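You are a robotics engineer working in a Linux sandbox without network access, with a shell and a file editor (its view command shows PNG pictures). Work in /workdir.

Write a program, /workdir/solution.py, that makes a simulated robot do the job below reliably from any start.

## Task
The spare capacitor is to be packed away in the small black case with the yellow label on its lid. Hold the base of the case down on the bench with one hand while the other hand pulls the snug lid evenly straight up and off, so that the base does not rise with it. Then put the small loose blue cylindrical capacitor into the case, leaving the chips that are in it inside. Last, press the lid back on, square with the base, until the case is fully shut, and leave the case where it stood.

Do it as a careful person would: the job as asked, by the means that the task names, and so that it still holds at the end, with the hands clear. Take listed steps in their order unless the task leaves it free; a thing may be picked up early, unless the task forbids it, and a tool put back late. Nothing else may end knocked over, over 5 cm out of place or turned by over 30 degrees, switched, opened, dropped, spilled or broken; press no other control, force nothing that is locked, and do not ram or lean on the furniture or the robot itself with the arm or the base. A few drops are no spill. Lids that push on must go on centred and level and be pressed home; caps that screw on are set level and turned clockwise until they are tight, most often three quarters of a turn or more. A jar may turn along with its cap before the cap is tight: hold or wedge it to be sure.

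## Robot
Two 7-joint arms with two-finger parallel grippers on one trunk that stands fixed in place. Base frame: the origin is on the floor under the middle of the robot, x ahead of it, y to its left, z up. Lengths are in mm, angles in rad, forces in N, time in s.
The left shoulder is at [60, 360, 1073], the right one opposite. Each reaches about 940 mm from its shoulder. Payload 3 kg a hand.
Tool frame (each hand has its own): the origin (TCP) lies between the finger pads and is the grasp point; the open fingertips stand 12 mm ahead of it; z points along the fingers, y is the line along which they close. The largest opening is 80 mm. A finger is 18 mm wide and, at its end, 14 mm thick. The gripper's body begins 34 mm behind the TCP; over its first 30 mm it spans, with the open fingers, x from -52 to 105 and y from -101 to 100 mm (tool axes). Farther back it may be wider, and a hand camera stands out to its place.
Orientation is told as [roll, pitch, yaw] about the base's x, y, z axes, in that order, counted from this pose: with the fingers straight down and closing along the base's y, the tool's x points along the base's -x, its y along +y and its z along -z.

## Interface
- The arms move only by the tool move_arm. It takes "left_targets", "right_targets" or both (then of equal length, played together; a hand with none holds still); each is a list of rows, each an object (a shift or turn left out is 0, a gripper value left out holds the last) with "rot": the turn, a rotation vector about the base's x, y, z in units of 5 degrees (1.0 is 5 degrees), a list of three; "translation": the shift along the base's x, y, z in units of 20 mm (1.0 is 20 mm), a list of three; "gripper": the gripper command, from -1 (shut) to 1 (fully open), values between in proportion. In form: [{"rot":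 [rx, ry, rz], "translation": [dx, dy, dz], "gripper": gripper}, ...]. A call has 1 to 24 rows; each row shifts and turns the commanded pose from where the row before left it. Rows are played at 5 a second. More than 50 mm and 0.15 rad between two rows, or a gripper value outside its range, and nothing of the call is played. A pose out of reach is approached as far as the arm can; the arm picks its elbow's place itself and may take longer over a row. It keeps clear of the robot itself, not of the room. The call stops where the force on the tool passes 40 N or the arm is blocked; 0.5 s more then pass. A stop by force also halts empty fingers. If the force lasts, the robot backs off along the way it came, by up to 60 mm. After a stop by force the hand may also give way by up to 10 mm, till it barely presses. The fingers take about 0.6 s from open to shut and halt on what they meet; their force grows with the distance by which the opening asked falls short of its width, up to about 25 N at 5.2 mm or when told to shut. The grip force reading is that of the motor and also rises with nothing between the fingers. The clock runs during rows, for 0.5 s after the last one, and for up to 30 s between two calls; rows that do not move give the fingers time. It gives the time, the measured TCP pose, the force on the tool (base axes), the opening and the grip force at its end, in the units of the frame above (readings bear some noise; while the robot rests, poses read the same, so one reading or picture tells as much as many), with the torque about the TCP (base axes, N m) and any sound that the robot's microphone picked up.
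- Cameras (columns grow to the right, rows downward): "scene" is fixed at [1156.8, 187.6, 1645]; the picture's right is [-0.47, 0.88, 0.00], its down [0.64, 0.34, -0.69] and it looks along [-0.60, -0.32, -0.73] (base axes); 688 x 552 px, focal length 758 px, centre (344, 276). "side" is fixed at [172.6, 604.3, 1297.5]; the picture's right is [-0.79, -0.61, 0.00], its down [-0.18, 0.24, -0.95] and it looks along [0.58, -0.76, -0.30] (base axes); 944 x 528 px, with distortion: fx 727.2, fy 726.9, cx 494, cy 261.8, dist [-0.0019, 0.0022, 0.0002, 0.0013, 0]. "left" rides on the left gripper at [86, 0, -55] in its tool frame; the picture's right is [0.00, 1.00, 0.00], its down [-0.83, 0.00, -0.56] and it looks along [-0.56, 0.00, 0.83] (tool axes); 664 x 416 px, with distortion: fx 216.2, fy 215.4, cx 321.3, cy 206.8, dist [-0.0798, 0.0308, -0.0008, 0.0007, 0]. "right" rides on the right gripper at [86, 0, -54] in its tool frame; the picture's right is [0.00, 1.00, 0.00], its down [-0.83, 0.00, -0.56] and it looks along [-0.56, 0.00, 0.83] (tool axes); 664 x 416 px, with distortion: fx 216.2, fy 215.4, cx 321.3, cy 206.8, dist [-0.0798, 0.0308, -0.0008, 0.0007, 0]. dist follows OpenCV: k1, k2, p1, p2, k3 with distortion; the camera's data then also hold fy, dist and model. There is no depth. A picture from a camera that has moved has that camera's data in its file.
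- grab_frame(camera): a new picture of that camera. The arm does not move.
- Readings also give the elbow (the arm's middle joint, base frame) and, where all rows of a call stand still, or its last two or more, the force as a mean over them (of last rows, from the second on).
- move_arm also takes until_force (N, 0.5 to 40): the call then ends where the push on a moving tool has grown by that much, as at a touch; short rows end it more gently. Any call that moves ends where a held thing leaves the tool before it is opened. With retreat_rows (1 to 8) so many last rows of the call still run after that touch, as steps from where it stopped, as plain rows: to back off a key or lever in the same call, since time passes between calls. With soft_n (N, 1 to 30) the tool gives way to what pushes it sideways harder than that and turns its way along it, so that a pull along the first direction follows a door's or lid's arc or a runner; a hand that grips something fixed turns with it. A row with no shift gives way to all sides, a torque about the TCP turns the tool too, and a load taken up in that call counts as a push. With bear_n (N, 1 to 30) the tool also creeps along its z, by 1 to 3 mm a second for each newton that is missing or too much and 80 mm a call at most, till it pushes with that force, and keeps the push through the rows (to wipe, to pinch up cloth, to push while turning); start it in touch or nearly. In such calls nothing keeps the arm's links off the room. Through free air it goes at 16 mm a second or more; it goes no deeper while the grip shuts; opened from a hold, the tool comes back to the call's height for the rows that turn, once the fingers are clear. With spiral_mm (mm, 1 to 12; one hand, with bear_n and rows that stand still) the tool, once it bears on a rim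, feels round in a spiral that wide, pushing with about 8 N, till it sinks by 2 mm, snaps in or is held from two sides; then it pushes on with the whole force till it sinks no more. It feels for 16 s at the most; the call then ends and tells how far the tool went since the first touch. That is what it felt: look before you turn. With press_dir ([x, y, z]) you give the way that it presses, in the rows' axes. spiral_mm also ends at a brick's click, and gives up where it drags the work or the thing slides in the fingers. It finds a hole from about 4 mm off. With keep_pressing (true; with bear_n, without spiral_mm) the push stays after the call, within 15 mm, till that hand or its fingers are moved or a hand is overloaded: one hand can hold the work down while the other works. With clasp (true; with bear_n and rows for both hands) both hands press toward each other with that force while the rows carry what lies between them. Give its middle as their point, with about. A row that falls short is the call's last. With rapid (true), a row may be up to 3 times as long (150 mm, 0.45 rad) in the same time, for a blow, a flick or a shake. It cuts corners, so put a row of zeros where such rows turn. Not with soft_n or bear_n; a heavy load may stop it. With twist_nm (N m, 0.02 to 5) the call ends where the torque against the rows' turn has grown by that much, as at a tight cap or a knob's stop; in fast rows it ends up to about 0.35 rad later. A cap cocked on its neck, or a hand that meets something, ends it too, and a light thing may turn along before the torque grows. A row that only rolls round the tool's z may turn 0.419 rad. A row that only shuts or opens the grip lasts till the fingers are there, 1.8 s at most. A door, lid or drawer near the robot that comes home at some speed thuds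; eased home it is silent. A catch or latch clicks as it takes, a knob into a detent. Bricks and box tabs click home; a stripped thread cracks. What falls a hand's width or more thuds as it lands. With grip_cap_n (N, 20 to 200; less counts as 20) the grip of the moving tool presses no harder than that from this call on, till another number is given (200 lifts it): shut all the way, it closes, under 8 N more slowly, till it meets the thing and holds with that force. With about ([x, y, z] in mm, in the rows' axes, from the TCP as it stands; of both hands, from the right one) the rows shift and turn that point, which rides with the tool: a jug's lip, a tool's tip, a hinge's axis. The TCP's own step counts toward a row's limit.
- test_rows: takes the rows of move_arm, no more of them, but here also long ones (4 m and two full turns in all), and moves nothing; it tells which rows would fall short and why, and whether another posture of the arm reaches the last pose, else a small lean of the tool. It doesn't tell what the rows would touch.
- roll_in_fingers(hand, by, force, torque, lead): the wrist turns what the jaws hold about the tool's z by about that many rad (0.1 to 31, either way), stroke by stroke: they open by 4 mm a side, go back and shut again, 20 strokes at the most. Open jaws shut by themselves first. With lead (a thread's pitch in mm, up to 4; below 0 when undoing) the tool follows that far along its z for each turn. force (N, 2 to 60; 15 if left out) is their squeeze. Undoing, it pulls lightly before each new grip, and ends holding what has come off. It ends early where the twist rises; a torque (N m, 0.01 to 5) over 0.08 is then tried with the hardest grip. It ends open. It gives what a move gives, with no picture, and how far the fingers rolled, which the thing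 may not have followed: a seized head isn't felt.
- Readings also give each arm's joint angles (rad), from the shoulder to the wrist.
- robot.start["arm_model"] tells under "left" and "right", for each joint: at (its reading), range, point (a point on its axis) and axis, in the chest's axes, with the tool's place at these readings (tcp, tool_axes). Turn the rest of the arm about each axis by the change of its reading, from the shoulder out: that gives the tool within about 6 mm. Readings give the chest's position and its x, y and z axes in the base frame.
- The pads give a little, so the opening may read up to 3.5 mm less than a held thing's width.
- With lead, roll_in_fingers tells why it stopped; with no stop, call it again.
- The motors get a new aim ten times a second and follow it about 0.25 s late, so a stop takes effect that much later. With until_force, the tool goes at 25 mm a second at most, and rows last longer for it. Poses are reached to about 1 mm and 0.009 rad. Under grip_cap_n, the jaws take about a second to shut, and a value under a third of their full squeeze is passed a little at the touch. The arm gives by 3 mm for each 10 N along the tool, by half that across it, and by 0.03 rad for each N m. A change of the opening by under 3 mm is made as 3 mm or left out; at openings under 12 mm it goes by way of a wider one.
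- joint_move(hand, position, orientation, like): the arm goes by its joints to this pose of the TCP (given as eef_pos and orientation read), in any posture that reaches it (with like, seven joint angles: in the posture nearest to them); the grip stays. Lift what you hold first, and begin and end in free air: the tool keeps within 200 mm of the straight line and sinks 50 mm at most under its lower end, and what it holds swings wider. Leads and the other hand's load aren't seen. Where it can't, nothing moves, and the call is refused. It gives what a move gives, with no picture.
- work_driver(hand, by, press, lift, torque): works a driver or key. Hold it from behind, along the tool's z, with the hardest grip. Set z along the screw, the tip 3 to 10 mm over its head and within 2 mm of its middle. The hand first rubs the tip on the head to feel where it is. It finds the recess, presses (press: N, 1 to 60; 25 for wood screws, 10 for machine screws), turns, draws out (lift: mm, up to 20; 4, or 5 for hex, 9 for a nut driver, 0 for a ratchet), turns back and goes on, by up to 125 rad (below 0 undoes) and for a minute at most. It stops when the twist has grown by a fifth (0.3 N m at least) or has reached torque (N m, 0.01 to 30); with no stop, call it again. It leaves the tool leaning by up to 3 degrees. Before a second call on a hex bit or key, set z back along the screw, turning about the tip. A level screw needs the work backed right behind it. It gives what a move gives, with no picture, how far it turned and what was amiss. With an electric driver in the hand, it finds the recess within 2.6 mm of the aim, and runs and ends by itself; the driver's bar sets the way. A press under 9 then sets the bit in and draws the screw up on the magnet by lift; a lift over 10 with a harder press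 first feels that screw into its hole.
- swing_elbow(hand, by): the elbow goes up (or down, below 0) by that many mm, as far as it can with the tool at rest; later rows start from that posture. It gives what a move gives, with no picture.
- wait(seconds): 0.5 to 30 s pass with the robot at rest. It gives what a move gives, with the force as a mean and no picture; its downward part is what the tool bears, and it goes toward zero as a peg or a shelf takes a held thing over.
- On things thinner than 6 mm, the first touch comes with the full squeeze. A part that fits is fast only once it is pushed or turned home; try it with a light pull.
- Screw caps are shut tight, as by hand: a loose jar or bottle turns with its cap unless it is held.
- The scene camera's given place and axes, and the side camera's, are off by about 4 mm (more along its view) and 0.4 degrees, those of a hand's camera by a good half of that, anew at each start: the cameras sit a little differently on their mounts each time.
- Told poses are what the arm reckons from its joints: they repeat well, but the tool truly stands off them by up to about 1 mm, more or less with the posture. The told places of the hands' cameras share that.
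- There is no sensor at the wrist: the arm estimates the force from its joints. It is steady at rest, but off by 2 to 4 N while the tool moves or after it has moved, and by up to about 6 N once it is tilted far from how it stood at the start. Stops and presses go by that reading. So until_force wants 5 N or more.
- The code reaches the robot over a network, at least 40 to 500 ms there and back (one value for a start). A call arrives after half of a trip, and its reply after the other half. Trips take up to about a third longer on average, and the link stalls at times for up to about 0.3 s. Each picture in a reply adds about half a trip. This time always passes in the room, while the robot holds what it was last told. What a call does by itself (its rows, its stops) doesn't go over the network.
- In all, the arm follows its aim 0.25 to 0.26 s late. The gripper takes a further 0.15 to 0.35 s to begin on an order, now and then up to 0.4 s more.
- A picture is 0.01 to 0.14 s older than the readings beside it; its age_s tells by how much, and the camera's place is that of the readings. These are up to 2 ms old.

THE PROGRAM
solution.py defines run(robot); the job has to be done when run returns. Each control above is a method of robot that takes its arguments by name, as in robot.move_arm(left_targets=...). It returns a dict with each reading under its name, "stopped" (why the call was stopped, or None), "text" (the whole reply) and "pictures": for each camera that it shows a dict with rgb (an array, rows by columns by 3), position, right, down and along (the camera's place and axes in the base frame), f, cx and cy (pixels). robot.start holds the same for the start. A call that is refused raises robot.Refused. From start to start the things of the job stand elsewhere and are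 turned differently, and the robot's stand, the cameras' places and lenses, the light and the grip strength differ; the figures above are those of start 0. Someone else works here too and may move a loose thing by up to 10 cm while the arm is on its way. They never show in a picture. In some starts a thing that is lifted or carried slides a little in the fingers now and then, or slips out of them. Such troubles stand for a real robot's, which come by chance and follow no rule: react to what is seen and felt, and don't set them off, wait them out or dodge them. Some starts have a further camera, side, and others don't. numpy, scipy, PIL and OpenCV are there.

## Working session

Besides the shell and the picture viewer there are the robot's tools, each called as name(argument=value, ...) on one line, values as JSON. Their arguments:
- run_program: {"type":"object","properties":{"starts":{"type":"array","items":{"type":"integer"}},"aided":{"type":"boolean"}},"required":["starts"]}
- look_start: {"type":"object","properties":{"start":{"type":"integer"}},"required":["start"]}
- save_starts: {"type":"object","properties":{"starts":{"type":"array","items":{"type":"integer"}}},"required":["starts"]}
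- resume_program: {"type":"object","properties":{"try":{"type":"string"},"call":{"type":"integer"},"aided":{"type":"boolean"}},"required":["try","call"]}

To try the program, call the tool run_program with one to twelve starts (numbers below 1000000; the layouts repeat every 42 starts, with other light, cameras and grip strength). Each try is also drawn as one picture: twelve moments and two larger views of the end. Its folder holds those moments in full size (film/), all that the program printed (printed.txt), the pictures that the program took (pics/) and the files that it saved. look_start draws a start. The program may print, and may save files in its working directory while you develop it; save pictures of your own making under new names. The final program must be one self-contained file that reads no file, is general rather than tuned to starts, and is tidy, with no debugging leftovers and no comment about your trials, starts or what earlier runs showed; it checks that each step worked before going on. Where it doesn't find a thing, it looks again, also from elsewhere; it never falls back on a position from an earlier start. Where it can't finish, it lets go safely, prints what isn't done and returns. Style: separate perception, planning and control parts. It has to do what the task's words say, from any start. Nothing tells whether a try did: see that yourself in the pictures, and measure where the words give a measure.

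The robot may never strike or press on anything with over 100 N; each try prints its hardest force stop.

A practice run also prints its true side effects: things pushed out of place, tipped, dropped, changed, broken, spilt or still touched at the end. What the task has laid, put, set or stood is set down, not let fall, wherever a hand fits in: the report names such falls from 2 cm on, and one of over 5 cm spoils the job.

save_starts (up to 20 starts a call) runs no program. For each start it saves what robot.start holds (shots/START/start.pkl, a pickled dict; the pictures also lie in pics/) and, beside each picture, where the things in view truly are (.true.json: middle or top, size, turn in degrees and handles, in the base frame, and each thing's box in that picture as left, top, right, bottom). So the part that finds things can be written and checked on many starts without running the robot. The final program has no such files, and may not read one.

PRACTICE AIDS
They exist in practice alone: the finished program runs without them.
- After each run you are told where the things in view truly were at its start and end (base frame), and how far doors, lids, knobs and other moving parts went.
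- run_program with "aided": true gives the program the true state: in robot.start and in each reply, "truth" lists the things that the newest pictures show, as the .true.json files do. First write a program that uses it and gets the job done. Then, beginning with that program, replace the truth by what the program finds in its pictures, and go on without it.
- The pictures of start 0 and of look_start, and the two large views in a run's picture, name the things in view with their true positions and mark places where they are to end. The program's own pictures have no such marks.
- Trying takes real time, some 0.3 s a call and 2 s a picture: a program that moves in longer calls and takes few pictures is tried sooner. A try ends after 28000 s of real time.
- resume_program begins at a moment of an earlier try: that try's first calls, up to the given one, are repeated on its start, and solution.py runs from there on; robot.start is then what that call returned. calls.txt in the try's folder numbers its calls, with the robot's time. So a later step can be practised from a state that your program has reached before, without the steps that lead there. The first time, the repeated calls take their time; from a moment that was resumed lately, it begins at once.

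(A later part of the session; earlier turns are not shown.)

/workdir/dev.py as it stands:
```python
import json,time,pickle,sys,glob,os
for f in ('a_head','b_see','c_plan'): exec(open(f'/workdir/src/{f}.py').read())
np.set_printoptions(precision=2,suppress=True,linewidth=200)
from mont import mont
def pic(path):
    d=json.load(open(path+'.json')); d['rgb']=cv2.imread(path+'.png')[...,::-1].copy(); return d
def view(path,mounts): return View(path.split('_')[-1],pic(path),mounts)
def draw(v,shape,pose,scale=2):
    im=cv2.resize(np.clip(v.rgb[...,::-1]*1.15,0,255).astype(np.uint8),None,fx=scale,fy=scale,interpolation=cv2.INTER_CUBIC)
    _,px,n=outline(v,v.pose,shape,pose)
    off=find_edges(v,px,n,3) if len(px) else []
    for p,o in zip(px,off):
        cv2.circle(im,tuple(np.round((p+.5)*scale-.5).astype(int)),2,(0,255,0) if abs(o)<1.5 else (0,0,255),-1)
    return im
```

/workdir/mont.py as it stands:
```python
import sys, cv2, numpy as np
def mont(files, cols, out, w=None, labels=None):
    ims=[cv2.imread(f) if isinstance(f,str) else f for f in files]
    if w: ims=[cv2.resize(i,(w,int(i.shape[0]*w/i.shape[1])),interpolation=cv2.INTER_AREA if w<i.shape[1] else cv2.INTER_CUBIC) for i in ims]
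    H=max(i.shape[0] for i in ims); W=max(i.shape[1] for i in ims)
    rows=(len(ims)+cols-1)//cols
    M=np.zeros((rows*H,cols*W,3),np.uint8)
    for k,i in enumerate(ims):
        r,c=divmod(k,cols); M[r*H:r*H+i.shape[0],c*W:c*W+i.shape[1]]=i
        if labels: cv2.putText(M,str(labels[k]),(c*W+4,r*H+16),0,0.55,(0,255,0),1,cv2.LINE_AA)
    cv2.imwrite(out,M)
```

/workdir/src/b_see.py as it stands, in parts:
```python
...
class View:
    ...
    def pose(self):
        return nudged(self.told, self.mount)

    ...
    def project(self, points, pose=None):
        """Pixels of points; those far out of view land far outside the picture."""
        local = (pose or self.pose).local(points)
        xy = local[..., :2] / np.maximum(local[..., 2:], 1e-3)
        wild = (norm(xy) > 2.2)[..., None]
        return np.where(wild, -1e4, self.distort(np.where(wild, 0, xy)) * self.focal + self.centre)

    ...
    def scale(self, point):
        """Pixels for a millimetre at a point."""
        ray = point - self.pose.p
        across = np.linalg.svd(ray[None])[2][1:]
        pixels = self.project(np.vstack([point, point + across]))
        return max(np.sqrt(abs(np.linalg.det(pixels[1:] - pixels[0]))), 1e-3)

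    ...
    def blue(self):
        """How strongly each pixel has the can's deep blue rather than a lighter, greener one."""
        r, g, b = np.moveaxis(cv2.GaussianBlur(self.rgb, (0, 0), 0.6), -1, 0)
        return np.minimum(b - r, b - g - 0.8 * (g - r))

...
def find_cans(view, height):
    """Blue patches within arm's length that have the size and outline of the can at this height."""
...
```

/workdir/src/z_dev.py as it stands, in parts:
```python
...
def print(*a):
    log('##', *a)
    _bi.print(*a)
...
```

run_program(starts=[8,9,10,11,12,13,14,15,16,17], aided=true)

```text
start 8: the program ran to its end; ended at 120 s after 111 calls; force stops 0; side effects: none; picture: runs/018_start8/film.png
truly, at the start (base frame, mm): black chip case middle [829.0, 99.0, 870.0], turned 0.0 degrees; spare capacitor middle [786.0, -96.0, 855.0], turned -100.0 degrees
truly, at the end (base frame, mm): black chip case middle [828.0, 98.0, 870.0], turned 0.0 degrees; chip case lid middle [828.0, 98.0, 896.0], turned 0.0 degrees; new relay middle [1036.0, -153.0, 863.0], turned -96.0 degrees; iron cord middle [1076.0, 146.0, 856.0]; new relay middle [1056.0, -155.0, 863.0], turned -96.0 degrees; pliers middle [1013.0, 341.0, 858.0], turned -70.0 degrees; control board middle [1065.0, -131.0, 869.0], turned -96.0 degrees; lacquer brush middle [1098.0, 28.0, 854.0], turned 2.0 degrees; flux brush middle [1098.0, 48.0, 854.0], turned 2.0 degrees; cover flap middle [1122.0, -142.0, 880.0], turned to -0.0 degrees (shut 0.0, open 110.0); small solder reel middle [1145.0, -15.0, 866.0], turned -90.0 degrees; preheater power key middle [1021.0, 450.0, 876.0], slid to -0.0 (shut 0.0, open 2.0); soldering iron middle [1201.0, 235.0, 891.0], turned -90.0 degrees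; silicone work mat middle [1118.0, -212.0, 857.0], turned -90.0 degrees; tip tinner tin middle [1180.0, -82.0, 871.0], turned -70.0 degrees; module cover middle [1167.0, -148.0, 880.0], turned -97.0 degrees
truly, parts that move: cover flap turns from 0 (shut) to 110 (open) degrees: -0 at the start, -0 to -0 on the way, -0 at the end; preheater dial turns from 0 (shut) to 240 (open) degrees: 0 at the start, 0 to 0 on the way, 0 at the end; preheater power key slides from 0 (shut) to 2 (open) mm: -0 at the start, -0 to -0 on the way, -0 at the end
Trying again: the capacitor is no longer where it was.
The capacitor is in the case, and the case is shut where it stood.

start 9: the program ran to its end; ended at 107 s after 91 calls; force stops 0; side effects: none; picture: runs/018_start9/film.png
truly, at the start (base frame, mm): black chip case middle [778.0, 49.0, 870.0], turned 0.0 degrees; spare capacitor middle [764.0, -240.0, 855.0], turned -32.0 degrees; chip case lid middle [779.0, 49.0, 896.0], turned 0.0 degrees
truly, at the end (base frame, mm): black chip case middle [779.0, 49.0, 870.0], turned 0.0 degrees; chip case lid middle [779.0, 49.0, 896.0], turned 0.0 degrees; new relay middle [986.0, -203.0, 863.0], turned -96.0 degrees; new relay middle [1006.0, -205.0, 863.0], turned -96.0 degrees; control board middle [1015.0, -181.0, 869.0], turned -96.0 degrees; iron cord middle [1026.0, 96.0, 856.0]; lacquer brush middle [1048.0, -22.0, 854.0], turned 2.0 degrees; pliers middle [963.0, 292.0, 858.0], turned -70.0 degrees; flux brush middle [1048.0, -2.0, 854.0], turned 2.0 degrees; cover flap middle [1072.0, -191.0, 880.0], turned to -0.0 degrees (shut 0.0, open 110.0); old relay middle [994.0, -303.0, 861.0], turned 15.0 degrees; small solder reel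 middle [1095.0, -65.0, 866.0], turned -90.0 degrees; old relay middle [1016.0, -301.0, 861.0], turned -135.0 degrees; silicone work mat middle [1068.0, -262.0, 857.0], turned -90.0 degrees; tip tinner tin middle [1130.0, -132.0, 871.0], turned -70.0 degrees; preheater power key middle [970.0, 400.0, 876.0], slid to -0.0 (shut 0.0, open 2.0)
truly, parts that move: cover flap turns from 0 (shut) to 110 (open) degrees: -0 at the start, -0 to -0 on the way, -0 at the end; preheater dial turns from 0 (shut) to 240 (open) degrees: 0 at the start, 0 to 0 on the way, 0 at the end; preheater power key slides from 0 (shut) to 2 (open) mm: -0 at the start, -0 to -0 on the way, -0 at the end
The capacitor is in the case, and the case is shut where it stood.

start 10: the program ran to its end; ended at 397 s after 316 calls; force stops 0; side effects: none; picture: runs/018_start10/film.png
truly, at the start (base frame, mm): black chip case middle [829.0, 99.0, 870.0], turned 0.0 degrees; spare capacitor middle [864.0, -125.0, 855.0], turned -128.0 degrees; chip case lid middle [829.0, 99.0, 896.0], turned 0.0 degrees
truly, at the end (base frame, mm): black chip case middle [829.0, 99.0, 870.0], turned 0.0 degrees; chip case lid middle [829.0, 99.0, 896.0], turned 0.0 degrees; iron cord middle [1076.0, 146.0, 856.0]; pliers middle [1013.0, 341.0, 858.0], turned -70.0 degrees; new relay middle [1036.0, -153.0, 863.0], turned -96.0 degrees; lacquer brush middle [1098.0, 28.0, 854.0], turned 2.0 degrees; flux brush middle [1098.0, 48.0, 854.0], turned 2.0 degrees; new relay middle [1056.0, -155.0, 863.0], turned -96.0 degrees; control board middle [1065.0, -131.0, 869.0], turned -96.0 degrees; small solder reel middle [1145.0, -15.0, 866.0], turned -90.0 degrees; cover flap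 middle [1122.0, -142.0, 880.0], turned to -0.0 degrees (shut 0.0, open 110.0); soldering iron middle [1201.0, 235.0, 891.0], turned -90.0 degrees; old relay middle [1044.0, -254.0, 861.0], turned 15.0 degrees; old relay middle [1066.0, -252.0, 861.0], turned -135.0 degrees; tip tinner tin middle [1180.0, -82.0, 871.0], turned -70.0 degrees; preheater dial middle [1011.0, 494.0, 874.0], turned to 0.0 degrees (shut 0.0, open 240.0)
truly, parts that move: cover flap turns from 0 (shut) to 110 (open) degrees: -0 at the start, -0 to -0 on the way, -0 at the end; preheater power key slides from 0 (shut) to 2 (open) mm: -0 at the start, -0 to -0 on the way, -0 at the end; preheater dial turns from 0 (shut) to 240 (open) degrees: 0 at the start, 0 to 0 on the way, 0 at the end
Trying again: the capacitor is no longer where it was.
Trying again: the capacitor is not to be seen.
Trying again: the capacitor is no longer where it was.
Trying again: the capacitor is not to be seen.
Trying again: the capacitor is no longer where it was.
Trying again: the capacitor is not to be seen.
Trying again: a move was cut short: stopped in row 14 (right hand): the held thing left the tool; the commanded pose is now the measured one.
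Trying again: the right hand did not get hold of the base.
Trying again: the right hand did not get hold of the base.
Trying again: the right hand did not get round the base.
The capacitor is in the case, and the case is shut where it stood.

start 11: the program ran to its end; ended at 114 s after 91 calls; force stops 0; side effects: none; picture: runs/018_start11/film.png
truly, at the start (base frame, mm): black chip case middle [729.0, 149.0, 870.0], turned 0.0 degrees; spare capacitor middle [681.0, -23.0, 855.0], turned 150.0 degrees; chip case lid middle [729.0, 149.0, 896.0], turned 0.0 degrees; pliers middle [913.0, 391.0, 858.0], turned -70.0 degrees
truly, at the end (base frame, mm): black chip case middle [728.0, 148.0, 870.0], turned 0.0 degrees; chip case lid middle [728.0, 148.0, 896.0], turned -1.0 degrees; new relay middle [936.0, -103.0, 863.0], turned -96.0 degrees; new relay middle [956.0, -105.0, 863.0], turned -96.0 degrees; iron cord middle [976.0, 196.0, 856.0]; control board middle [965.0, -81.0, 869.0], turned -96.0 degrees; pliers middle [913.0, 391.0, 858.0], turned -70.0 degrees; lacquer brush middle [998.0, 78.0, 854.0], turned 2.0 degrees; flux brush middle [998.0, 98.0, 854.0], turned 2.0 degrees; cover flap middle [1022.0, -92.0, 880.0], turned to -0.0 degrees (shut 0.0, open 110.0); small solder reel middle [1045.0, 35.0, 866.0], turned -90.0 degrees; preheater power key middle [921.0, 500.0, 876.0], slid to -0.0 (shut 0.0, open 2.0); silicone work mat middle [1018.0, -162.0, 857.0], turned -90.0 degrees; tip tinner tin middle [1080.0, -32.0, 871.0], turned -70.0 degrees; soldering iron middle [1101.0, 285.0, 891.0], turned -90.0 degrees; module cover middle [1067.0, -98.0, 880.0], turned -97.0 degrees
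truly, parts that move: cover flap turns from 0 (shut) to 110 (open) degrees: -0 at the start, -0 to -0 on the way, -0 at the end; preheater dial turns from 0 (shut) to 240 (open) degrees: 0 at the start, 0 to 0 on the way, 0 at the end; preheater power key slides from 0 (shut) to 2 (open) mm: -0 at the start, -0 to -0 on the way, -0 at the end
The capacitor is in the case, and the case is shut where it stood.

start 12: the program ran to its end; ended at 104 s after 101 calls; force stops 0; side effects: none; picture: runs/018_start12/film.png
truly, at the start (base frame, mm): black chip case middle [779.0, 99.0, 870.0], turned 0.0 degrees; spare capacitor middle [759.0, -53.0, 855.0], turned 57.0 degrees; chip case lid middle [779.0, 99.0, 896.0], turned 0.0 degrees; new relay middle [986.0, -153.0, 863.0], turned -96.0 degrees; old relay middle [994.0, -254.0, 861.0], turned 15.0 degrees; new relay middle [1006.0, -155.0, 863.0], turned -96.0 degrees; old relay middle [1016.0, -252.0, 861.0], turned -135.0 degrees; control board middle [1015.0, -131.0, 869.0], turned -96.0 degrees
truly, at the end (base frame, mm): black chip case middle [779.0, 99.0, 870.0], turned 0.0 degrees; chip case lid middle [779.0, 99.0, 896.0], turned 0.0 degrees; new relay middle [986.0, -153.0, 863.0], turned -96.0 degrees; new relay middle [1006.0, -155.0, 863.0], turned -96.0 degrees; control board middle [1015.0, -131.0, 869.0], turned -96.0 degrees; iron cord middle [1026.0, 146.0, 856.0]; pliers middle [963.0, 341.0, 858.0], turned -70.0 degrees; lacquer brush middle [1048.0, 28.0, 854.0], turned 2.0 degrees; flux brush middle [1048.0, 48.0, 854.0], turned 2.0 degrees; cover flap middle [1072.0, -142.0, 880.0], turned to -0.0 degrees (shut 0.0, open 110.0); old relay middle [994.0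, -254.0, 861.0], turned 15.0 degrees; small solder reel middle [1095.0, -15.0, 866.0], turned -90.0 degrees; old relay middle [1016.0, -252.0, 861.0], turned -135.0 degrees; preheater power key middle [971.0, 450.0, 876.0], slid to -0.0 (shut 0.0, open 2.0); tip tinner tin middle [1130.0, -82.0, 871.0], turned -70.0 degrees; silicone work mat middle [1068.0, -212.0, 857.0], turned -90.0 degrees
truly, parts that move: cover flap turns from 0 (shut) to 110 (open) degrees: -0 at the start, -0 to -0 on the way, -0 at the end; preheater power key slides from 0 (shut) to 2 (open) mm: -0 at the start, -0 to -0 on the way, -0 at the end; preheater dial turns from 0 (shut) to 240 (open) degrees: 0 at the start, 0 to 0 on the way, 0 at the end
Trying again: the case is no longer where it was.
The capacitor is in the case, and the case is shut where it stood.

start 13: the program ran to its end; ended at 106 s after 93 calls; force stops 0; side effects: none; picture: runs/018_start13/film.png
truly, at the start (base frame, mm): black chip case middle [779.0, 99.0, 870.0], turned 0.0 degrees; spare capacitor middle [677.0, -294.0, 855.0], turned 89.0 degrees; chip case lid middle [779.0, 99.0, 896.0], turned 0.0 degrees
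truly, at the end (base frame, mm): black chip case middle [778.0, 99.0, 870.0], turned 0.0 degrees; chip case lid middle [778.0, 99.0, 896.0], turned 0.0 degrees; new relay middle [986.0, -153.0, 863.0], turned -96.0 degrees; new relay middle [1006.0, -155.0, 863.0], turned -96.0 degrees; iron cord middle [1026.0, 146.0, 856.0]; control board middle [1015.0, -131.0, 869.0], turned -96.0 degrees; pliers middle [963.0, 341.0, 858.0], turned -70.0 degrees; lacquer brush middle [1048.0, 28.0, 854.0], turned 2.0 degrees; flux brush middle [1048.0, 48.0, 854.0], turned 2.0 degrees; cover flap middle [1072.0, -142.0, 880.0], turned to -0.0 degrees (shut 0.0, open 110.0); small solder reel middle [1095.0, -15.0, 866.0], turned -90.0 degrees; silicone work mat middle [1068.0, -212.0, 857.0], turned -90.0 degrees; preheater power key middle [971.0, 450.0, 876.0], slid to -0.0 (shut 0.0, open 2.0); tip tinner tin middle [1130.0, -82.0, 871.0], turned -70.0 degrees; soldering iron middle [1151.0, 235.0, 891.0], turned -90.0 degrees; module cover middle [1117.0, -148.0, 880.0], turned -97.0 degrees
truly, parts that move: cover flap turns from 0 (shut) to 110 (open) degrees: -0 at the start, -0 to -0 on the way, -0 at the end; preheater dial turns from 0 (shut) to 240 (open) degrees: 0 at the start, 0 to 0 on the way, 0 at the end; preheater power key slides from 0 (shut) to 2 (open) mm: -0 at the start, -0 to -0 on the way, -0 at the end
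The capacitor is in the case, and the case is shut where it stood.

start 14: the program ran to its end; ended at 124 s after 120 calls; force stops 0; side effects: none; picture: runs/018_start14/film.png
truly, at the start (base frame, mm): black chip case middle [729.0, 99.0, 870.0], turned 0.0 degrees; spare capacitor middle [788.0, 5.0, 855.0], turned 74.0 degrees; chip case lid middle [729.0, 99.0, 896.0], turned 0.0 degrees; pliers middle [913.0, 341.0, 858.0], turned -70.0 degrees; preheater dial middle [911.0, 494.0, 874.0], turned to 0.0 degrees (shut 0.0, open 240.0)
truly, at the end (base frame, mm): black chip case middle [728.0, 98.0, 870.0], turned 0.0 degrees; chip case lid middle [728.0, 98.0, 896.0], turned 1.0 degrees; new relay middle [936.0, -153.0, 863.0], turned -96.0 degrees; new relay middle [956.0, -155.0, 863.0], turned -96.0 degrees; iron cord middle [976.0, 146.0, 856.0]; control board middle [965.0, -131.0, 869.0], turned -96.0 degrees; pliers middle [913.0, 341.0, 858.0], turned -70.0 degrees; lacquer brush middle [998.0, 28.0, 854.0], turned 2.0 degrees; flux brush middle [998.0, 48.0, 854.0], turned 2.0 degrees; cover flap middle [1022.0, -142.0, 880.0], turned to -0.0 degrees (shut 0.0, open 110.0); old relay middle [944.0, -254.0, 861.0], turned 15.0 degrees; small solder reel middle [1045.0, -15.0, 866.0], turned -90.0 degrees; silicone work mat middle [1018.0, -212.0, 857.0], turned -90.0 degrees; tip tinner tin middle [1080.0, -82.0, 871.0], turned -70.0 degrees; preheater power key middle [921.0, 450.0, 876.0], slid to -0.0 (shut 0.0, open 2.0); soldering iron middle [1101.0, 235.0, 891.0], turned -90.0 degrees
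truly, parts that move: preheater dial turns from 0 (shut) to 240 (open) degrees: 0 at the start, 0 to 0 on the way, 0 at the end; cover flap turns from 0 (shut) to 110 (open) degrees: -0 at the start, -0 to -0 on the way, -0 at the end; preheater power key slides from 0 (shut) to 2 (open) mm: -0 at the start, -0 to -0 on the way, -0 at the end
The capacitor is in the case, and the case is shut where it stood.

start 15: the program ran to its end; ended at 185 s after 114 calls; force stops 0; side effects: none; picture: runs/018_start15/film.png
truly, at the start (base frame, mm): black chip case middle [729.0, 149.0, 870.0], turned 0.0 degrees; spare capacitor middle [679.0, 4.0, 855.0], turned -43.0 degrees; chip case lid middle [729.0, 149.0, 896.0], turned 0.0 degrees; pliers middle [913.0, 391.0, 858.0], turned -70.0 degrees; preheater power key middle [921.0, 500.0, 876.0], slid to -0.0 (shut 0.0, open 2.0); old relay middle [944.0, -204.0, 861.0], turned 15.0 degrees; new relay middle [936.0, -103.0, 863.0], turned -96.0 degrees; preheater dial middle [911.0, 544.0, 874.0], turned to 0.0 degrees (shut 0.0, open 240.0)
truly, at the end (base frame, mm): black chip case middle [728.0, 147.0, 870.0], turned 0.0 degrees; chip case lid middle [728.0, 147.0, 896.0], turned 0.0 degrees; new relay middle [936.0, -103.0, 863.0], turned -96.0 degrees; new relay middle [956.0, -105.0, 863.0], turned -96.0 degrees; iron cord middle [976.0, 196.0, 856.0]; control board middle [965.0, -81.0, 869.0], turned -96.0 degrees; pliers middle [913.0, 391.0, 858.0], turned -70.0 degrees; lacquer brush middle [998.0, 78.0, 854.0], turned 2.0 degrees; flux brush middle [998.0, 98.0, 854.0], turned 2.0 degrees; cover flap middle [1022.0, -92.0, 880.0], turned to -0.0 degrees (shut 0.0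, open 110.0); old relay middle [944.0, -204.0, 861.0], turned 15.0 degrees; small solder reel middle [1045.0, 35.0, 866.0], turned -90.0 degrees; old relay middle [966.0, -202.0, 861.0], turned -135.0 degrees; silicone work mat middle [1018.0, -162.0, 857.0], turned -90.0 degrees; tip tinner tin middle [1080.0, -32.0, 871.0], turned -70.0 degrees; preheater power key middle [921.0, 500.0, 876.0], slid to -0.0 (shut 0.0, open 2.0)
truly, parts that move: preheater power key slides from 0 (shut) to 2 (open) mm: -0 at the start, -0 to -0 on the way, -0 at the end; preheater dial turns from 0 (shut) to 240 (open) degrees: 0 at the start, 0 to 0 on the way, 0 at the end; cover flap turns from 0 (shut) to 110 (open) degrees: -0 at the start, -0 to -0 on the way, -0 at the end
Trying again: a move was cut short: stopped in row 12 (right hand): the held thing left the tool; the commanded pose is now the measured one.
The capacitor is in the case, and the case is shut where it stood.

start 16: the program ran to its end; ended at 108 s after 94 calls; force stops 0; side effects: none; picture: runs/018_start16/film.png
truly, at the start (base frame, mm): black chip case middle [728.0, 149.0, 870.0], turned 0.0 degrees; spare capacitor middle [730.0, -108.0, 855.0], turned 170.0 degrees; chip case lid middle [729.0, 149.0, 896.0], turned 0.0 degrees; pliers middle [913.0, 392.0, 858.0], turned -70.0 degrees
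truly, at the end (base frame, mm): black chip case middle [729.0, 150.0, 870.0], turned 0.0 degrees; chip case lid middle [729.0, 150.0, 896.0], turned 0.0 degrees; new relay middle [936.0, -103.0, 863.0], turned -96.0 degrees; new relay middle [956.0, -105.0, 863.0], turned -96.0 degrees; iron cord middle [976.0, 196.0, 856.0]; control board middle [965.0, -81.0, 869.0], turned -96.0 degrees; pliers middle [913.0, 392.0, 858.0], turned -70.0 degrees; lacquer brush middle [998.0, 78.0, 854.0], turned 2.0 degrees; flux brush middle [998.0, 98.0, 854.0], turned 2.0 degrees; cover flap middle [1022.0, -91.0, 880.0], turned to -0.0 degrees (shut 0.0, open 110.0); old relay middle [944.0, -203.0, 861.0], turned 15.0 degrees; small solder reel middle [1045.0, 35.0, 866.0], turned -90.0 degrees; old relay middle [966.0, -201.0, 861.0], turned -135.0 degrees; preheater power key middle [920.0, 500.0, 876.0], slid to -0.0 (shut 0.0, open 2.0); silicone work mat middle [1018.0, -162.0, 857.0], turned -90.0 degrees; tip tinner tin middle [1080.0, -32.0, 871.0], turned -70.0 degrees
truly, parts that move: cover flap turns from 0 (shut) to 110 (open) degrees: -0 at the start, -0 to -0 on the way, -0 at the end; preheater power key slides from 0 (shut) to 2 (open) mm: -0 at the start, -0 to -0 on the way, -0 at the end; preheater dial turns from 0 (shut) to 240 (open) degrees: 0 at the start, 0 to 0 on the way, 0 at the end
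The capacitor is in the case, and the case is shut where it stood.

start 17: the program ran to its end; ended at 153 s after 104 calls; force stops 0; side effects: none; picture: runs/018_start17/film.png
truly, at the start (base frame, mm): black chip case middle [779.0, 99.0, 870.0], turned 0.0 degrees; spare capacitor middle [860.0, 46.0, 855.0], turned -119.0 degrees; chip case lid middle [779.0, 99.0, 896.0], turned 0.0 degrees; new relay middle [986.0, -153.0, 863.0], turned -96.0 degrees
truly, at the end (base frame, mm): black chip case middle [779.0, 99.0, 870.0], turned 0.0 degrees; chip case lid middle [779.0, 99.0, 896.0], turned 0.0 degrees; iron cord middle [1026.0, 146.0, 856.0]; pliers middle [963.0, 341.0, 858.0], turned -70.0 degrees; new relay middle [986.0, -153.0, 863.0], turned -96.0 degrees; flux brush middle [1048.0, 48.0, 854.0], turned 2.0 degrees; new relay middle [1006.0, -155.0, 863.0], turned -96.0 degrees; lacquer brush middle [1048.0, 28.0, 854.0], turned 2.0 degrees; control board middle [1015.0, -131.0, 869.0], turned -96.0 degrees; cover flap middle [1072.0, -142.0, 880.0], turned to -0.0 degrees (shut 0.0, open 110.0); soldering iron middle [1151.0, 235.0, 891.0], turned -90.0 degrees; small solder reel middle [1095.0, -15.0, 866.0], turned -90.0 degrees; preheater dial middle [961.0, 494.0, 874.0], turned to 0.0 degrees (shut 0.0, open 240.0); silicone work mat middle [1068.0, -212.0, 857.0], turned -90.0 degrees; glass dish middle [1120.0, 345.0, 857.0], turned -90.0 degrees; tip tinner tin middle [1130.0, -82.0, 871.0], turned -70.0 degrees
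truly, parts that move: cover flap turns from 0 (shut) to 110 (open) degrees: -0 at the start, -0 to -0 on the way, -0 at the end; preheater dial turns from 0 (shut) to 240 (open) degrees: 0 at the start, 0 to 0 on the way, 0 at the end; preheater power key slides from 0 (shut) to 2 (open) mm: -0 at the start, -0 to -0 on the way, -0 at the end
Trying again: the capacitor is no longer where it was.
The capacitor is in the case, and the case is shut where it stood.
```

```bash
cd /workdir && cat > lg.sh <<'EOF'
#!/bin/bash
# lg.sh RUN FROM TO : compact log
grep -v "T spare chip\|find_bed\|grip_depth" /workdir/runs/$1/log.txt | sed -e 's/stopped in row/row/; s/; the commanded pose.*//; s/the force on the tool changed by as much as was asked/touch/; s/  */ /g; s/array//g; s/F\[[^]]*, \([^],]*\)\]/Fz\1/g' | cut -c1-${4:-150} | sed -n "$2,$3p"
EOF
chmod +x lg.sh; ./lg.sh 018_start10 36 200 | grep -v "hop\|watch_base\|find_base\|lies_in"
```

```text
 T chip case lid [811. 99. 910. 0. 0.]
 #34 t45 lift<pull_lid | R [811.8, 52.7, 875.5] Fz1.6 o56.6 g29.8
 #35 t46 grip<release_base | R [811.9, 52.5, 875.5] Fz1.1 o79.7 g0.1
 #36 t47 travel<release_base | R [811.7, 11.9, 896.5] Fz1.4 o79.7 g0.0
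 #37 t50 travel<carry_lid | L [812.9, 275.5, 886.8] Fz0.0 o57.0 g29.8
 T chip case lid [813. 274. 877. 0. 0.]
 ~ find_held_lid [812.86 273.4 876.89] rot [-0.13 -0.32 0.19] change [0.1 0.16 0.52] [0.94 0.73 0.61 0. ]
 #46 test every row is in reach
 #49 t61 grip<take_capacitor | R [860.1, -133.3, 955.4] Fz0.9 o24.3 g0.1
 ~ fit_can (([ 862.18, -128.1 ]), 50, '')
 #51 t65 settle<take_capacitor | R [861.3, -128.8, 905.9] Fz1.2 o24.3 g0.0
 #52 t66 settle<take_capacitor | R [861.2, -128.4, 906.4] Fz1.1 o24.3 g0.1
 ~ fit_can (([ 863.72, -126.99]), 53, '')
 #54 t69 settle<take_capacitor | R [862.9, -127.9, 878.9] Fz1.2 o24.3 g0.0
 ~ find_capacitors []
## Trying again: the capacitor is no longer where it was.
 ~ fit_can (([ 858.63, -132.25]), 49, '')
 ~ find_capacitors [(([ 858.63, -132.25]), 49, 0)]
 ~ fit_can (([ 858.39, -131.96]), 51, '')
 ~ find_capacitors [(([ 858.39, -131.96]), 51, 0)]
 ~ fit_can (([ 858.66, -132.3 ]), 50, '')
 ~ find_capacitors [(([ 858.66, -132.3 ]), 50, 0)]
 ~ fit_can (([ 858.4 , -132.33]), 51, '')
 ~ find_capacitors [(([ 858.4 , -132.33]), 51, 0)]
 ~ fit_can (([ 860.23, -130.25]), 51, '')
 ~ fit_can (([ 859.09, -132.4 ]), 51, '')
 ~ find_capacitors [(([ 860.23, -130.25]), 51, 1)]
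## Trying again: the capacitor is not to be seen.
 ~ fit_can (([ 858.64, -132.31]), 49, '')
 ~ find_capacitors [(([ 858.64, -132.31]), 49, 0)]
 #99 test every row is in reach
 #102 t126 grip<take_capacitor | R [858.7, -132.2, 954.8] Fz0.2 o24.3 g0.0
 ~ fit_can (([ 862.16, -127.97]), 53, '')
 #104 t130 settle<take_capacitor | R [861.7, -128.7, 906.3] Fz0.1 o24.3 g0.1
 ~ fit_can (([ 863.12, -126.48]), 49, '')
 #106 t133 settle<take_capacitor | R [862.5, -127.7, 879.1] Fz1.2 o24.3 g0.2
 ~ find_capacitors []
## Trying again: the capacitor is no longer where it was.
 ~ fit_can (([ 858.74, -132.1 ]), 51, '')
 ~ find_capacitors [(([ 858.74, -132.1 ]), 51, 0)]
 ~ fit_can (([ 858.5 , -132.13]), 50, '')
 ~ find_capacitors [(([ 858.5 , -132.13]), 50, 0)]
 ~ fit_can (([ 858.49, -132.38]), 51, '')
 ~ find_capacitors [(([ 858.49, -132.38]), 51, 0)]
 ~ fit_can (([ 858.51, -132.16]), 50, '')
 ~ find_capacitors [(([ 858.51, -132.16]), 50, 0)]
 ~ fit_can (([ 860.04, -130.31]), 51, '')
 ~ fit_can (([ 858.66, -132.15]), 50, '')
 ~ find_capacitors [(([ 858.66, -132.15]), 50, 0)]
## Trying again: the capacitor is not to be seen.
 ~ fit_can (([ 858.97, -132.27]), 53, '')
 ~ find_capacitors [(([ 858.97, -132.27]), 53, 0)]
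 #151 test every row is in reach
 #154 t189 grip<take_capacitor | R [858.7, -132.0, 955.1] Fz1.5 o24.3 g0.0
 ~ fit_can (([ 862.12, -128.45]), 51, '')
 #156 t193 settle<take_capacitor | R [861.7, -129.0, 906.9] Fz-0.7 o24.3 g0.1
 ~ fit_can (([ 863.46, -126.26]), 49, '')
 #158 t196 settle<take_capacitor | R [863.0, -127.0, 878.6] Fz1.0 o24.3 g0.0
 #159 t197 settle<take_capacitor | R [863.0, -127.2, 878.5] Fz0.6 o24.3 g0.0
 ~ find_capacitors []
## Trying again: the capacitor is no longer where it was.
 ~ fit_can (([ 859.04, -132.22]), 51, '')
 ~ find_capacitors [(([ 859.04, -132.22]), 51, 0)]
 ~ fit_can (([ 858.65, -132. ]), 50, '')
 ~ find_capacitors [(([ 858.65, -132. ]), 50, 0)]
 ~ fit_can (([ 858.36, -131.98]), 48, '')
 ~ find_capacitors [(([ 858.36, -131.98]), 48, 0)]
 ~ fit_can (([ 858.54, -132.21]), 51, '')
 ~ find_capacitors [(([ 858.54, -132.21]), 51, 0)]
 ~ fit_can (([ 859.98, -130.07]), 52, '')
 ~ fit_can (([ 858.72, -132.18]), 50, '')
 ~ find_capacitors [(([ 859.98, -130.07]), 52, 1)]
## Trying again: the capacitor is not to be seen.
 ~ fit_can (([ 858.85, -132.2 ]), 51, '')
 ~ find_capacitors [(([ 858.85, -132.2 ]), 51, 0)]
 #204 test every row is in reach
 #207 t254 grip<take_capacitor | R [859.3, -132.4, 955.6] Fz0.1 o24.3 g0.1
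 ~ fit_can (([ 862.24, -128.08]), 49, '')
 #209 t257 settle<take_capacitor | R [861.7, -129.4, 906.6] Fz0.8 o24.3 g0.0
 ~ fit_can (([ 863.59, -126.07]), 53, '')
 #211 t260 settle<take_capacitor | R [862.9, -126.5, 879.0] Fz1.4 o24.3 g0.0
 ~ fit_can (([ 863.3 , -126.17]), 50, '')
 #213 t263 settle<take_capacitor | R [863.3, -126.4, 865.6] Fz2.6 o24.3 g0.1
 #214 t264 settle<take_capacitor | R [862.5, -126.5, 865.4] Fz3.2 o24.3 g0.4
 #215 t265 grip<take_capacitor | R [862.6, -128.2, 865.5] Fz3.5 o9.0 g18.5
 T spare capacitor [ 865. -126. 855. -131. 5.]
 #216 t269 travel<lay_capacitor | R [811.5, 66.6, 912.5] Fz1.1 o7.0 g0.0 STOP: row 14 (right hand): the held thing left the tool
 T spare capacitor [844. 35. 855. 15. 124.]
## Trying again: a move was cut short: row 14 (right hand): the held thing left the tool
 ~ fit_can (([851.37, 36.02]), 17, '')
 ~ find_capacitors [(([851.37, 36.02]), 17, -1)]
 #231 t285 travel<hold_base | R [810.9, 18.0, 885.8] Fz1.9 o7.0 g0.1
 #232 t288 settle<hold_base | R [811.4, 51.8, 876.1] Fz1.7 o7.0 g0.1
 T black chip case [812. 116. 870. 0. 0.]
 #233 t289 grip<hold_base | R [811.5, 51.7, 876.1] Fz1.5 o0.0 g22.8
## Trying again: the right hand did not get hold of the base.
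 #240 t298 travel<hold_base | R [810.5, 34.0, 885.7] Fz1.3 o0.0 g23.0
 #241 t301 settle<hold_base | R [811.0, 68.4, 875.4] Fz0.9 o0.0 g23.1
 T black chip case [812. 132. 870. 0. 0.]
 #242 t302 grip<hold_base | R [811.0, 68.4, 875.5] Fz0.8 o0.0 g22.7
## Trying again: the right hand did not get hold of the base.
 #243 t303 travel<carry_lid | L [812.4, 292.6, 885.5] Fz0.2 o57.0 g29.9
```

```bash
cd /workdir && ./lg.sh 018_start12 1 22 200; grep -n "T spare cap\|Trying" runs/018_start17/log.txt runs/018_start15/log.txt runs/018_start8/log.txt | cut -c1-140
```

```text
 T black chip case [779. 99. 870. 0. 0.]
 T spare capacitor [759. -53. 855. 57. 0.]
 T chip case lid [779. 99. 896. 0. 0.]
 ~ find_case [775. 98.86 848.62] rot [-0. 0. -0.06] [1. 1. 0.99 0.73]
 #5 t6 travel<hop | L [774.8, 161.0, 1004.5] Fz-1.9 o80.0 g0.1 | R [745.4, -47.0, 975.1] Fz0.8 o80.0 g0.1
## Trying again: the case is no longer where it was.
 ~ find_case [780.05 101.86 849.71] rot [-0. -0. 0.] [1. 1. 1. 0.92]
 #14 t9 travel<hop | L [780.1, 163.7, 1005.9] Fz-0.9 o80.0 g0.0 | R [749.4, -44.2, 975.3] Fz1.7 o80.0 g0.1
 ~ confirm [780.05 101.86 849.71] -> [779.99 102.08 849.74] rot [-0. -0. 0.01] [1. 1. 1. 0.88]
 ~ find_capacitors [(([763.88, -44.77]), 55, 0)]
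 #19 t12 grip<grip_case | L [780.2, 164.0, 1005.4] Fz-1.6 o24.0 g0.1
 #20 t14 travel<grip_case | L [779.7, 103.3, 934.5] Fz-1.7 o24.0 g0.1 | R [765.1, -8.8, 910.7] Fz3.7 o80.0 g0.1
 #21 t15 settle<grip_case | L [779.6, 103.9, 924.0] Fz-0.7 o24.0 g0.0
 #22 t18 lift<grip_case | L [779.7, 104.2, 917.2] Fz-0.4 o24.0 g0.2 STOP: row 8 (left hand): touch
 #23 t18 lift<grip_case | L [779.6, 103.9, 924.7] Fz-0.9 o24.0 g0.1
 #24 t20 grip<grip_case | L [779.7, 103.9, 924.8] Fz-1.2 o79.6 g0.0
 ~ confirm [779.99 102.08 850.16] -> [780.08 101.61 850.15] rot [-0. -0. 0.02] [1. 0.96]
 #27 t23 settle<grip_case | L [779.7, 104.0, 906.4] Fz0.3 o79.6 g0.0
 #28 t25 grip<grip_case | L [779.7, 104.0, 906.4] Fz0.5 o57.2 g26.0
 #29 t26 travel<hold_base | R [779.9, 21.0, 885.7] Fz5.1 o80.0 g0.1
 #30 t29 settle<hold_base | R [780.2, 54.8, 875.9] Fz5.1 o80.0 g0.0
 #31 t30 grip<hold_base | R [779.8, 54.9, 876.1] Fz5.5 o56.8 g25.9
runs/018_start17/log.txt:2:        T spare capacitor [ 860.   46.  855. -119.    0.]
runs/018_start17/log.txt:52:        T spare capacitor [ 816.   -8.  855. -120.   34.]
runs/018_start17/log.txt:58:## Trying again: the capacitor is no longer where it was.
runs/018_start17/log.txt:71:        T spare capacitor [ 816.   -8.  855. -111.   36.]
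runs/018_start17/log.txt:73:        T spare capacitor [ 725.   99.  903. -179.   36.]
runs/018_start17/log.txt:75:        T spare capacitor [ 725.   99.  888. -179.   36.]
runs/018_start17/log.txt:79:        T spare capacitor [731.  99. 883. 178.  11.]
runs/018_start17/log.txt:111:        T spare capacitor [783.  98. 883. 178.  11.]
runs/018_start15/log.txt:2:        T spare capacitor [679.   4. 855. -43.   0.]
runs/018_start15/log.txt:53:        T spare capacitor [684.  37. 855.  28.  11.]
runs/018_start15/log.txt:54:## Trying again: a move was cut short: stopped in row 12 (right hand): the held thing left the tool; the command
runs/018_start15/log.txt:74:        T spare capacitor [684.  38. 855.  26.  10.]
runs/018_start15/log.txt:76:        T spare capacitor [727. 148. 902.   0.  10.]
runs/018_start15/log.txt:80:        T spare capacitor [727. 148. 889.   0.  10.]
runs/018_start15/log.txt:84:        T spare capacitor [723. 145. 883.   2.  11.]
runs/018_start8/log.txt:2:        T spare capacitor [ 786.  -96.  855. -100.    0.]
runs/018_start8/log.txt:53:        T spare capacitor [ 829. -181.  855.  -90.   11.]
runs/018_start8/log.txt:55:## Trying again: the capacitor is no longer where it was.
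runs/018_start8/log.txt:77:        T spare capacitor [ 829. -181.  855.  -92.   12.]
runs/018_start8/log.txt:79:        T spare capacitor [818. -28. 869.  69.  46.]
runs/018_start8/log.txt:83:        T spare capacitor [815.  98. 910. 180.  18.]
runs/018_start8/log.txt:87:        T spare capacitor [814. 100. 889. 180.  18.]
runs/018_start8/log.txt:89:        T spare capacitor [819. 101. 883. 179.  11.]
runs/018_start8/log.txt:122:        T spare capacitor [834. 101. 883. 179.  11.]
```

```bash
cd /workdir && ls runs/018_start10/pics/*right.png | sed -n 5,12p; cat > t6.py <<'EOF'
from dev import *
fs=sorted(glob.glob('runs/018_start10/pics/*right.png'))[6:9]
ims=[]
for f in fs:
    v=view(f[:-4],{}); c=np.array([859.7,-130.5,855])
    px=v.project(c); s=v.scale(c); h=int(22*s); x,y=px.astype(int)
    print(f,s,list(find_cans(v,855.)))
    ims.append(cv2.resize(np.clip(v.rgb[y-h:y+h,x-h:x+h,::-1]*1.2,0,255).astype(np.uint8),(400,400),interpolation=cv2.INTER_CUBIC))
for f in fs:
    v=view(f[:-4],{}); px=v.project(c); s=v.scale(c); h=int(22*s); x,y=px.astype(int)
    b=np.clip(v.blue()*4,0,255).astype(np.uint8)
    ims.append(cv2.resize(np.dstack([b]*3)[y-h:y+h,x-h:x+h],(400,400),interpolation=cv2.INTER_NEAREST))
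mont(ims,3,'v/a.png')
EOF
python3 t6.py
```

```text
runs/018_start10/pics/047_right.png
runs/018_start10/pics/051_right.png
runs/018_start10/pics/059_right.png
runs/018_start10/pics/063_right.png
runs/018_start10/pics/065_right.png
runs/018_start10/pics/071_right.png
runs/018_start10/pics/075_right.png
runs/018_start10/pics/081_right.png
runs/018_start10/pics/059_right.png 1.4124125839994097 [Capacitor(centre=array([ 859.01, -127.46,  855.  ]), yaw=np.float64(0.8679204332007298), leads=1, upright=False)]
runs/018_start10/pics/063_right.png 1.784494108174658 [Capacitor(centre=array([ 860.05, -126.83,  855.  ]), yaw=np.float64(0.9246240690416471), leads=1, upright=False)]
runs/018_start10/pics/065_right.png 2.091620690336295 []
```

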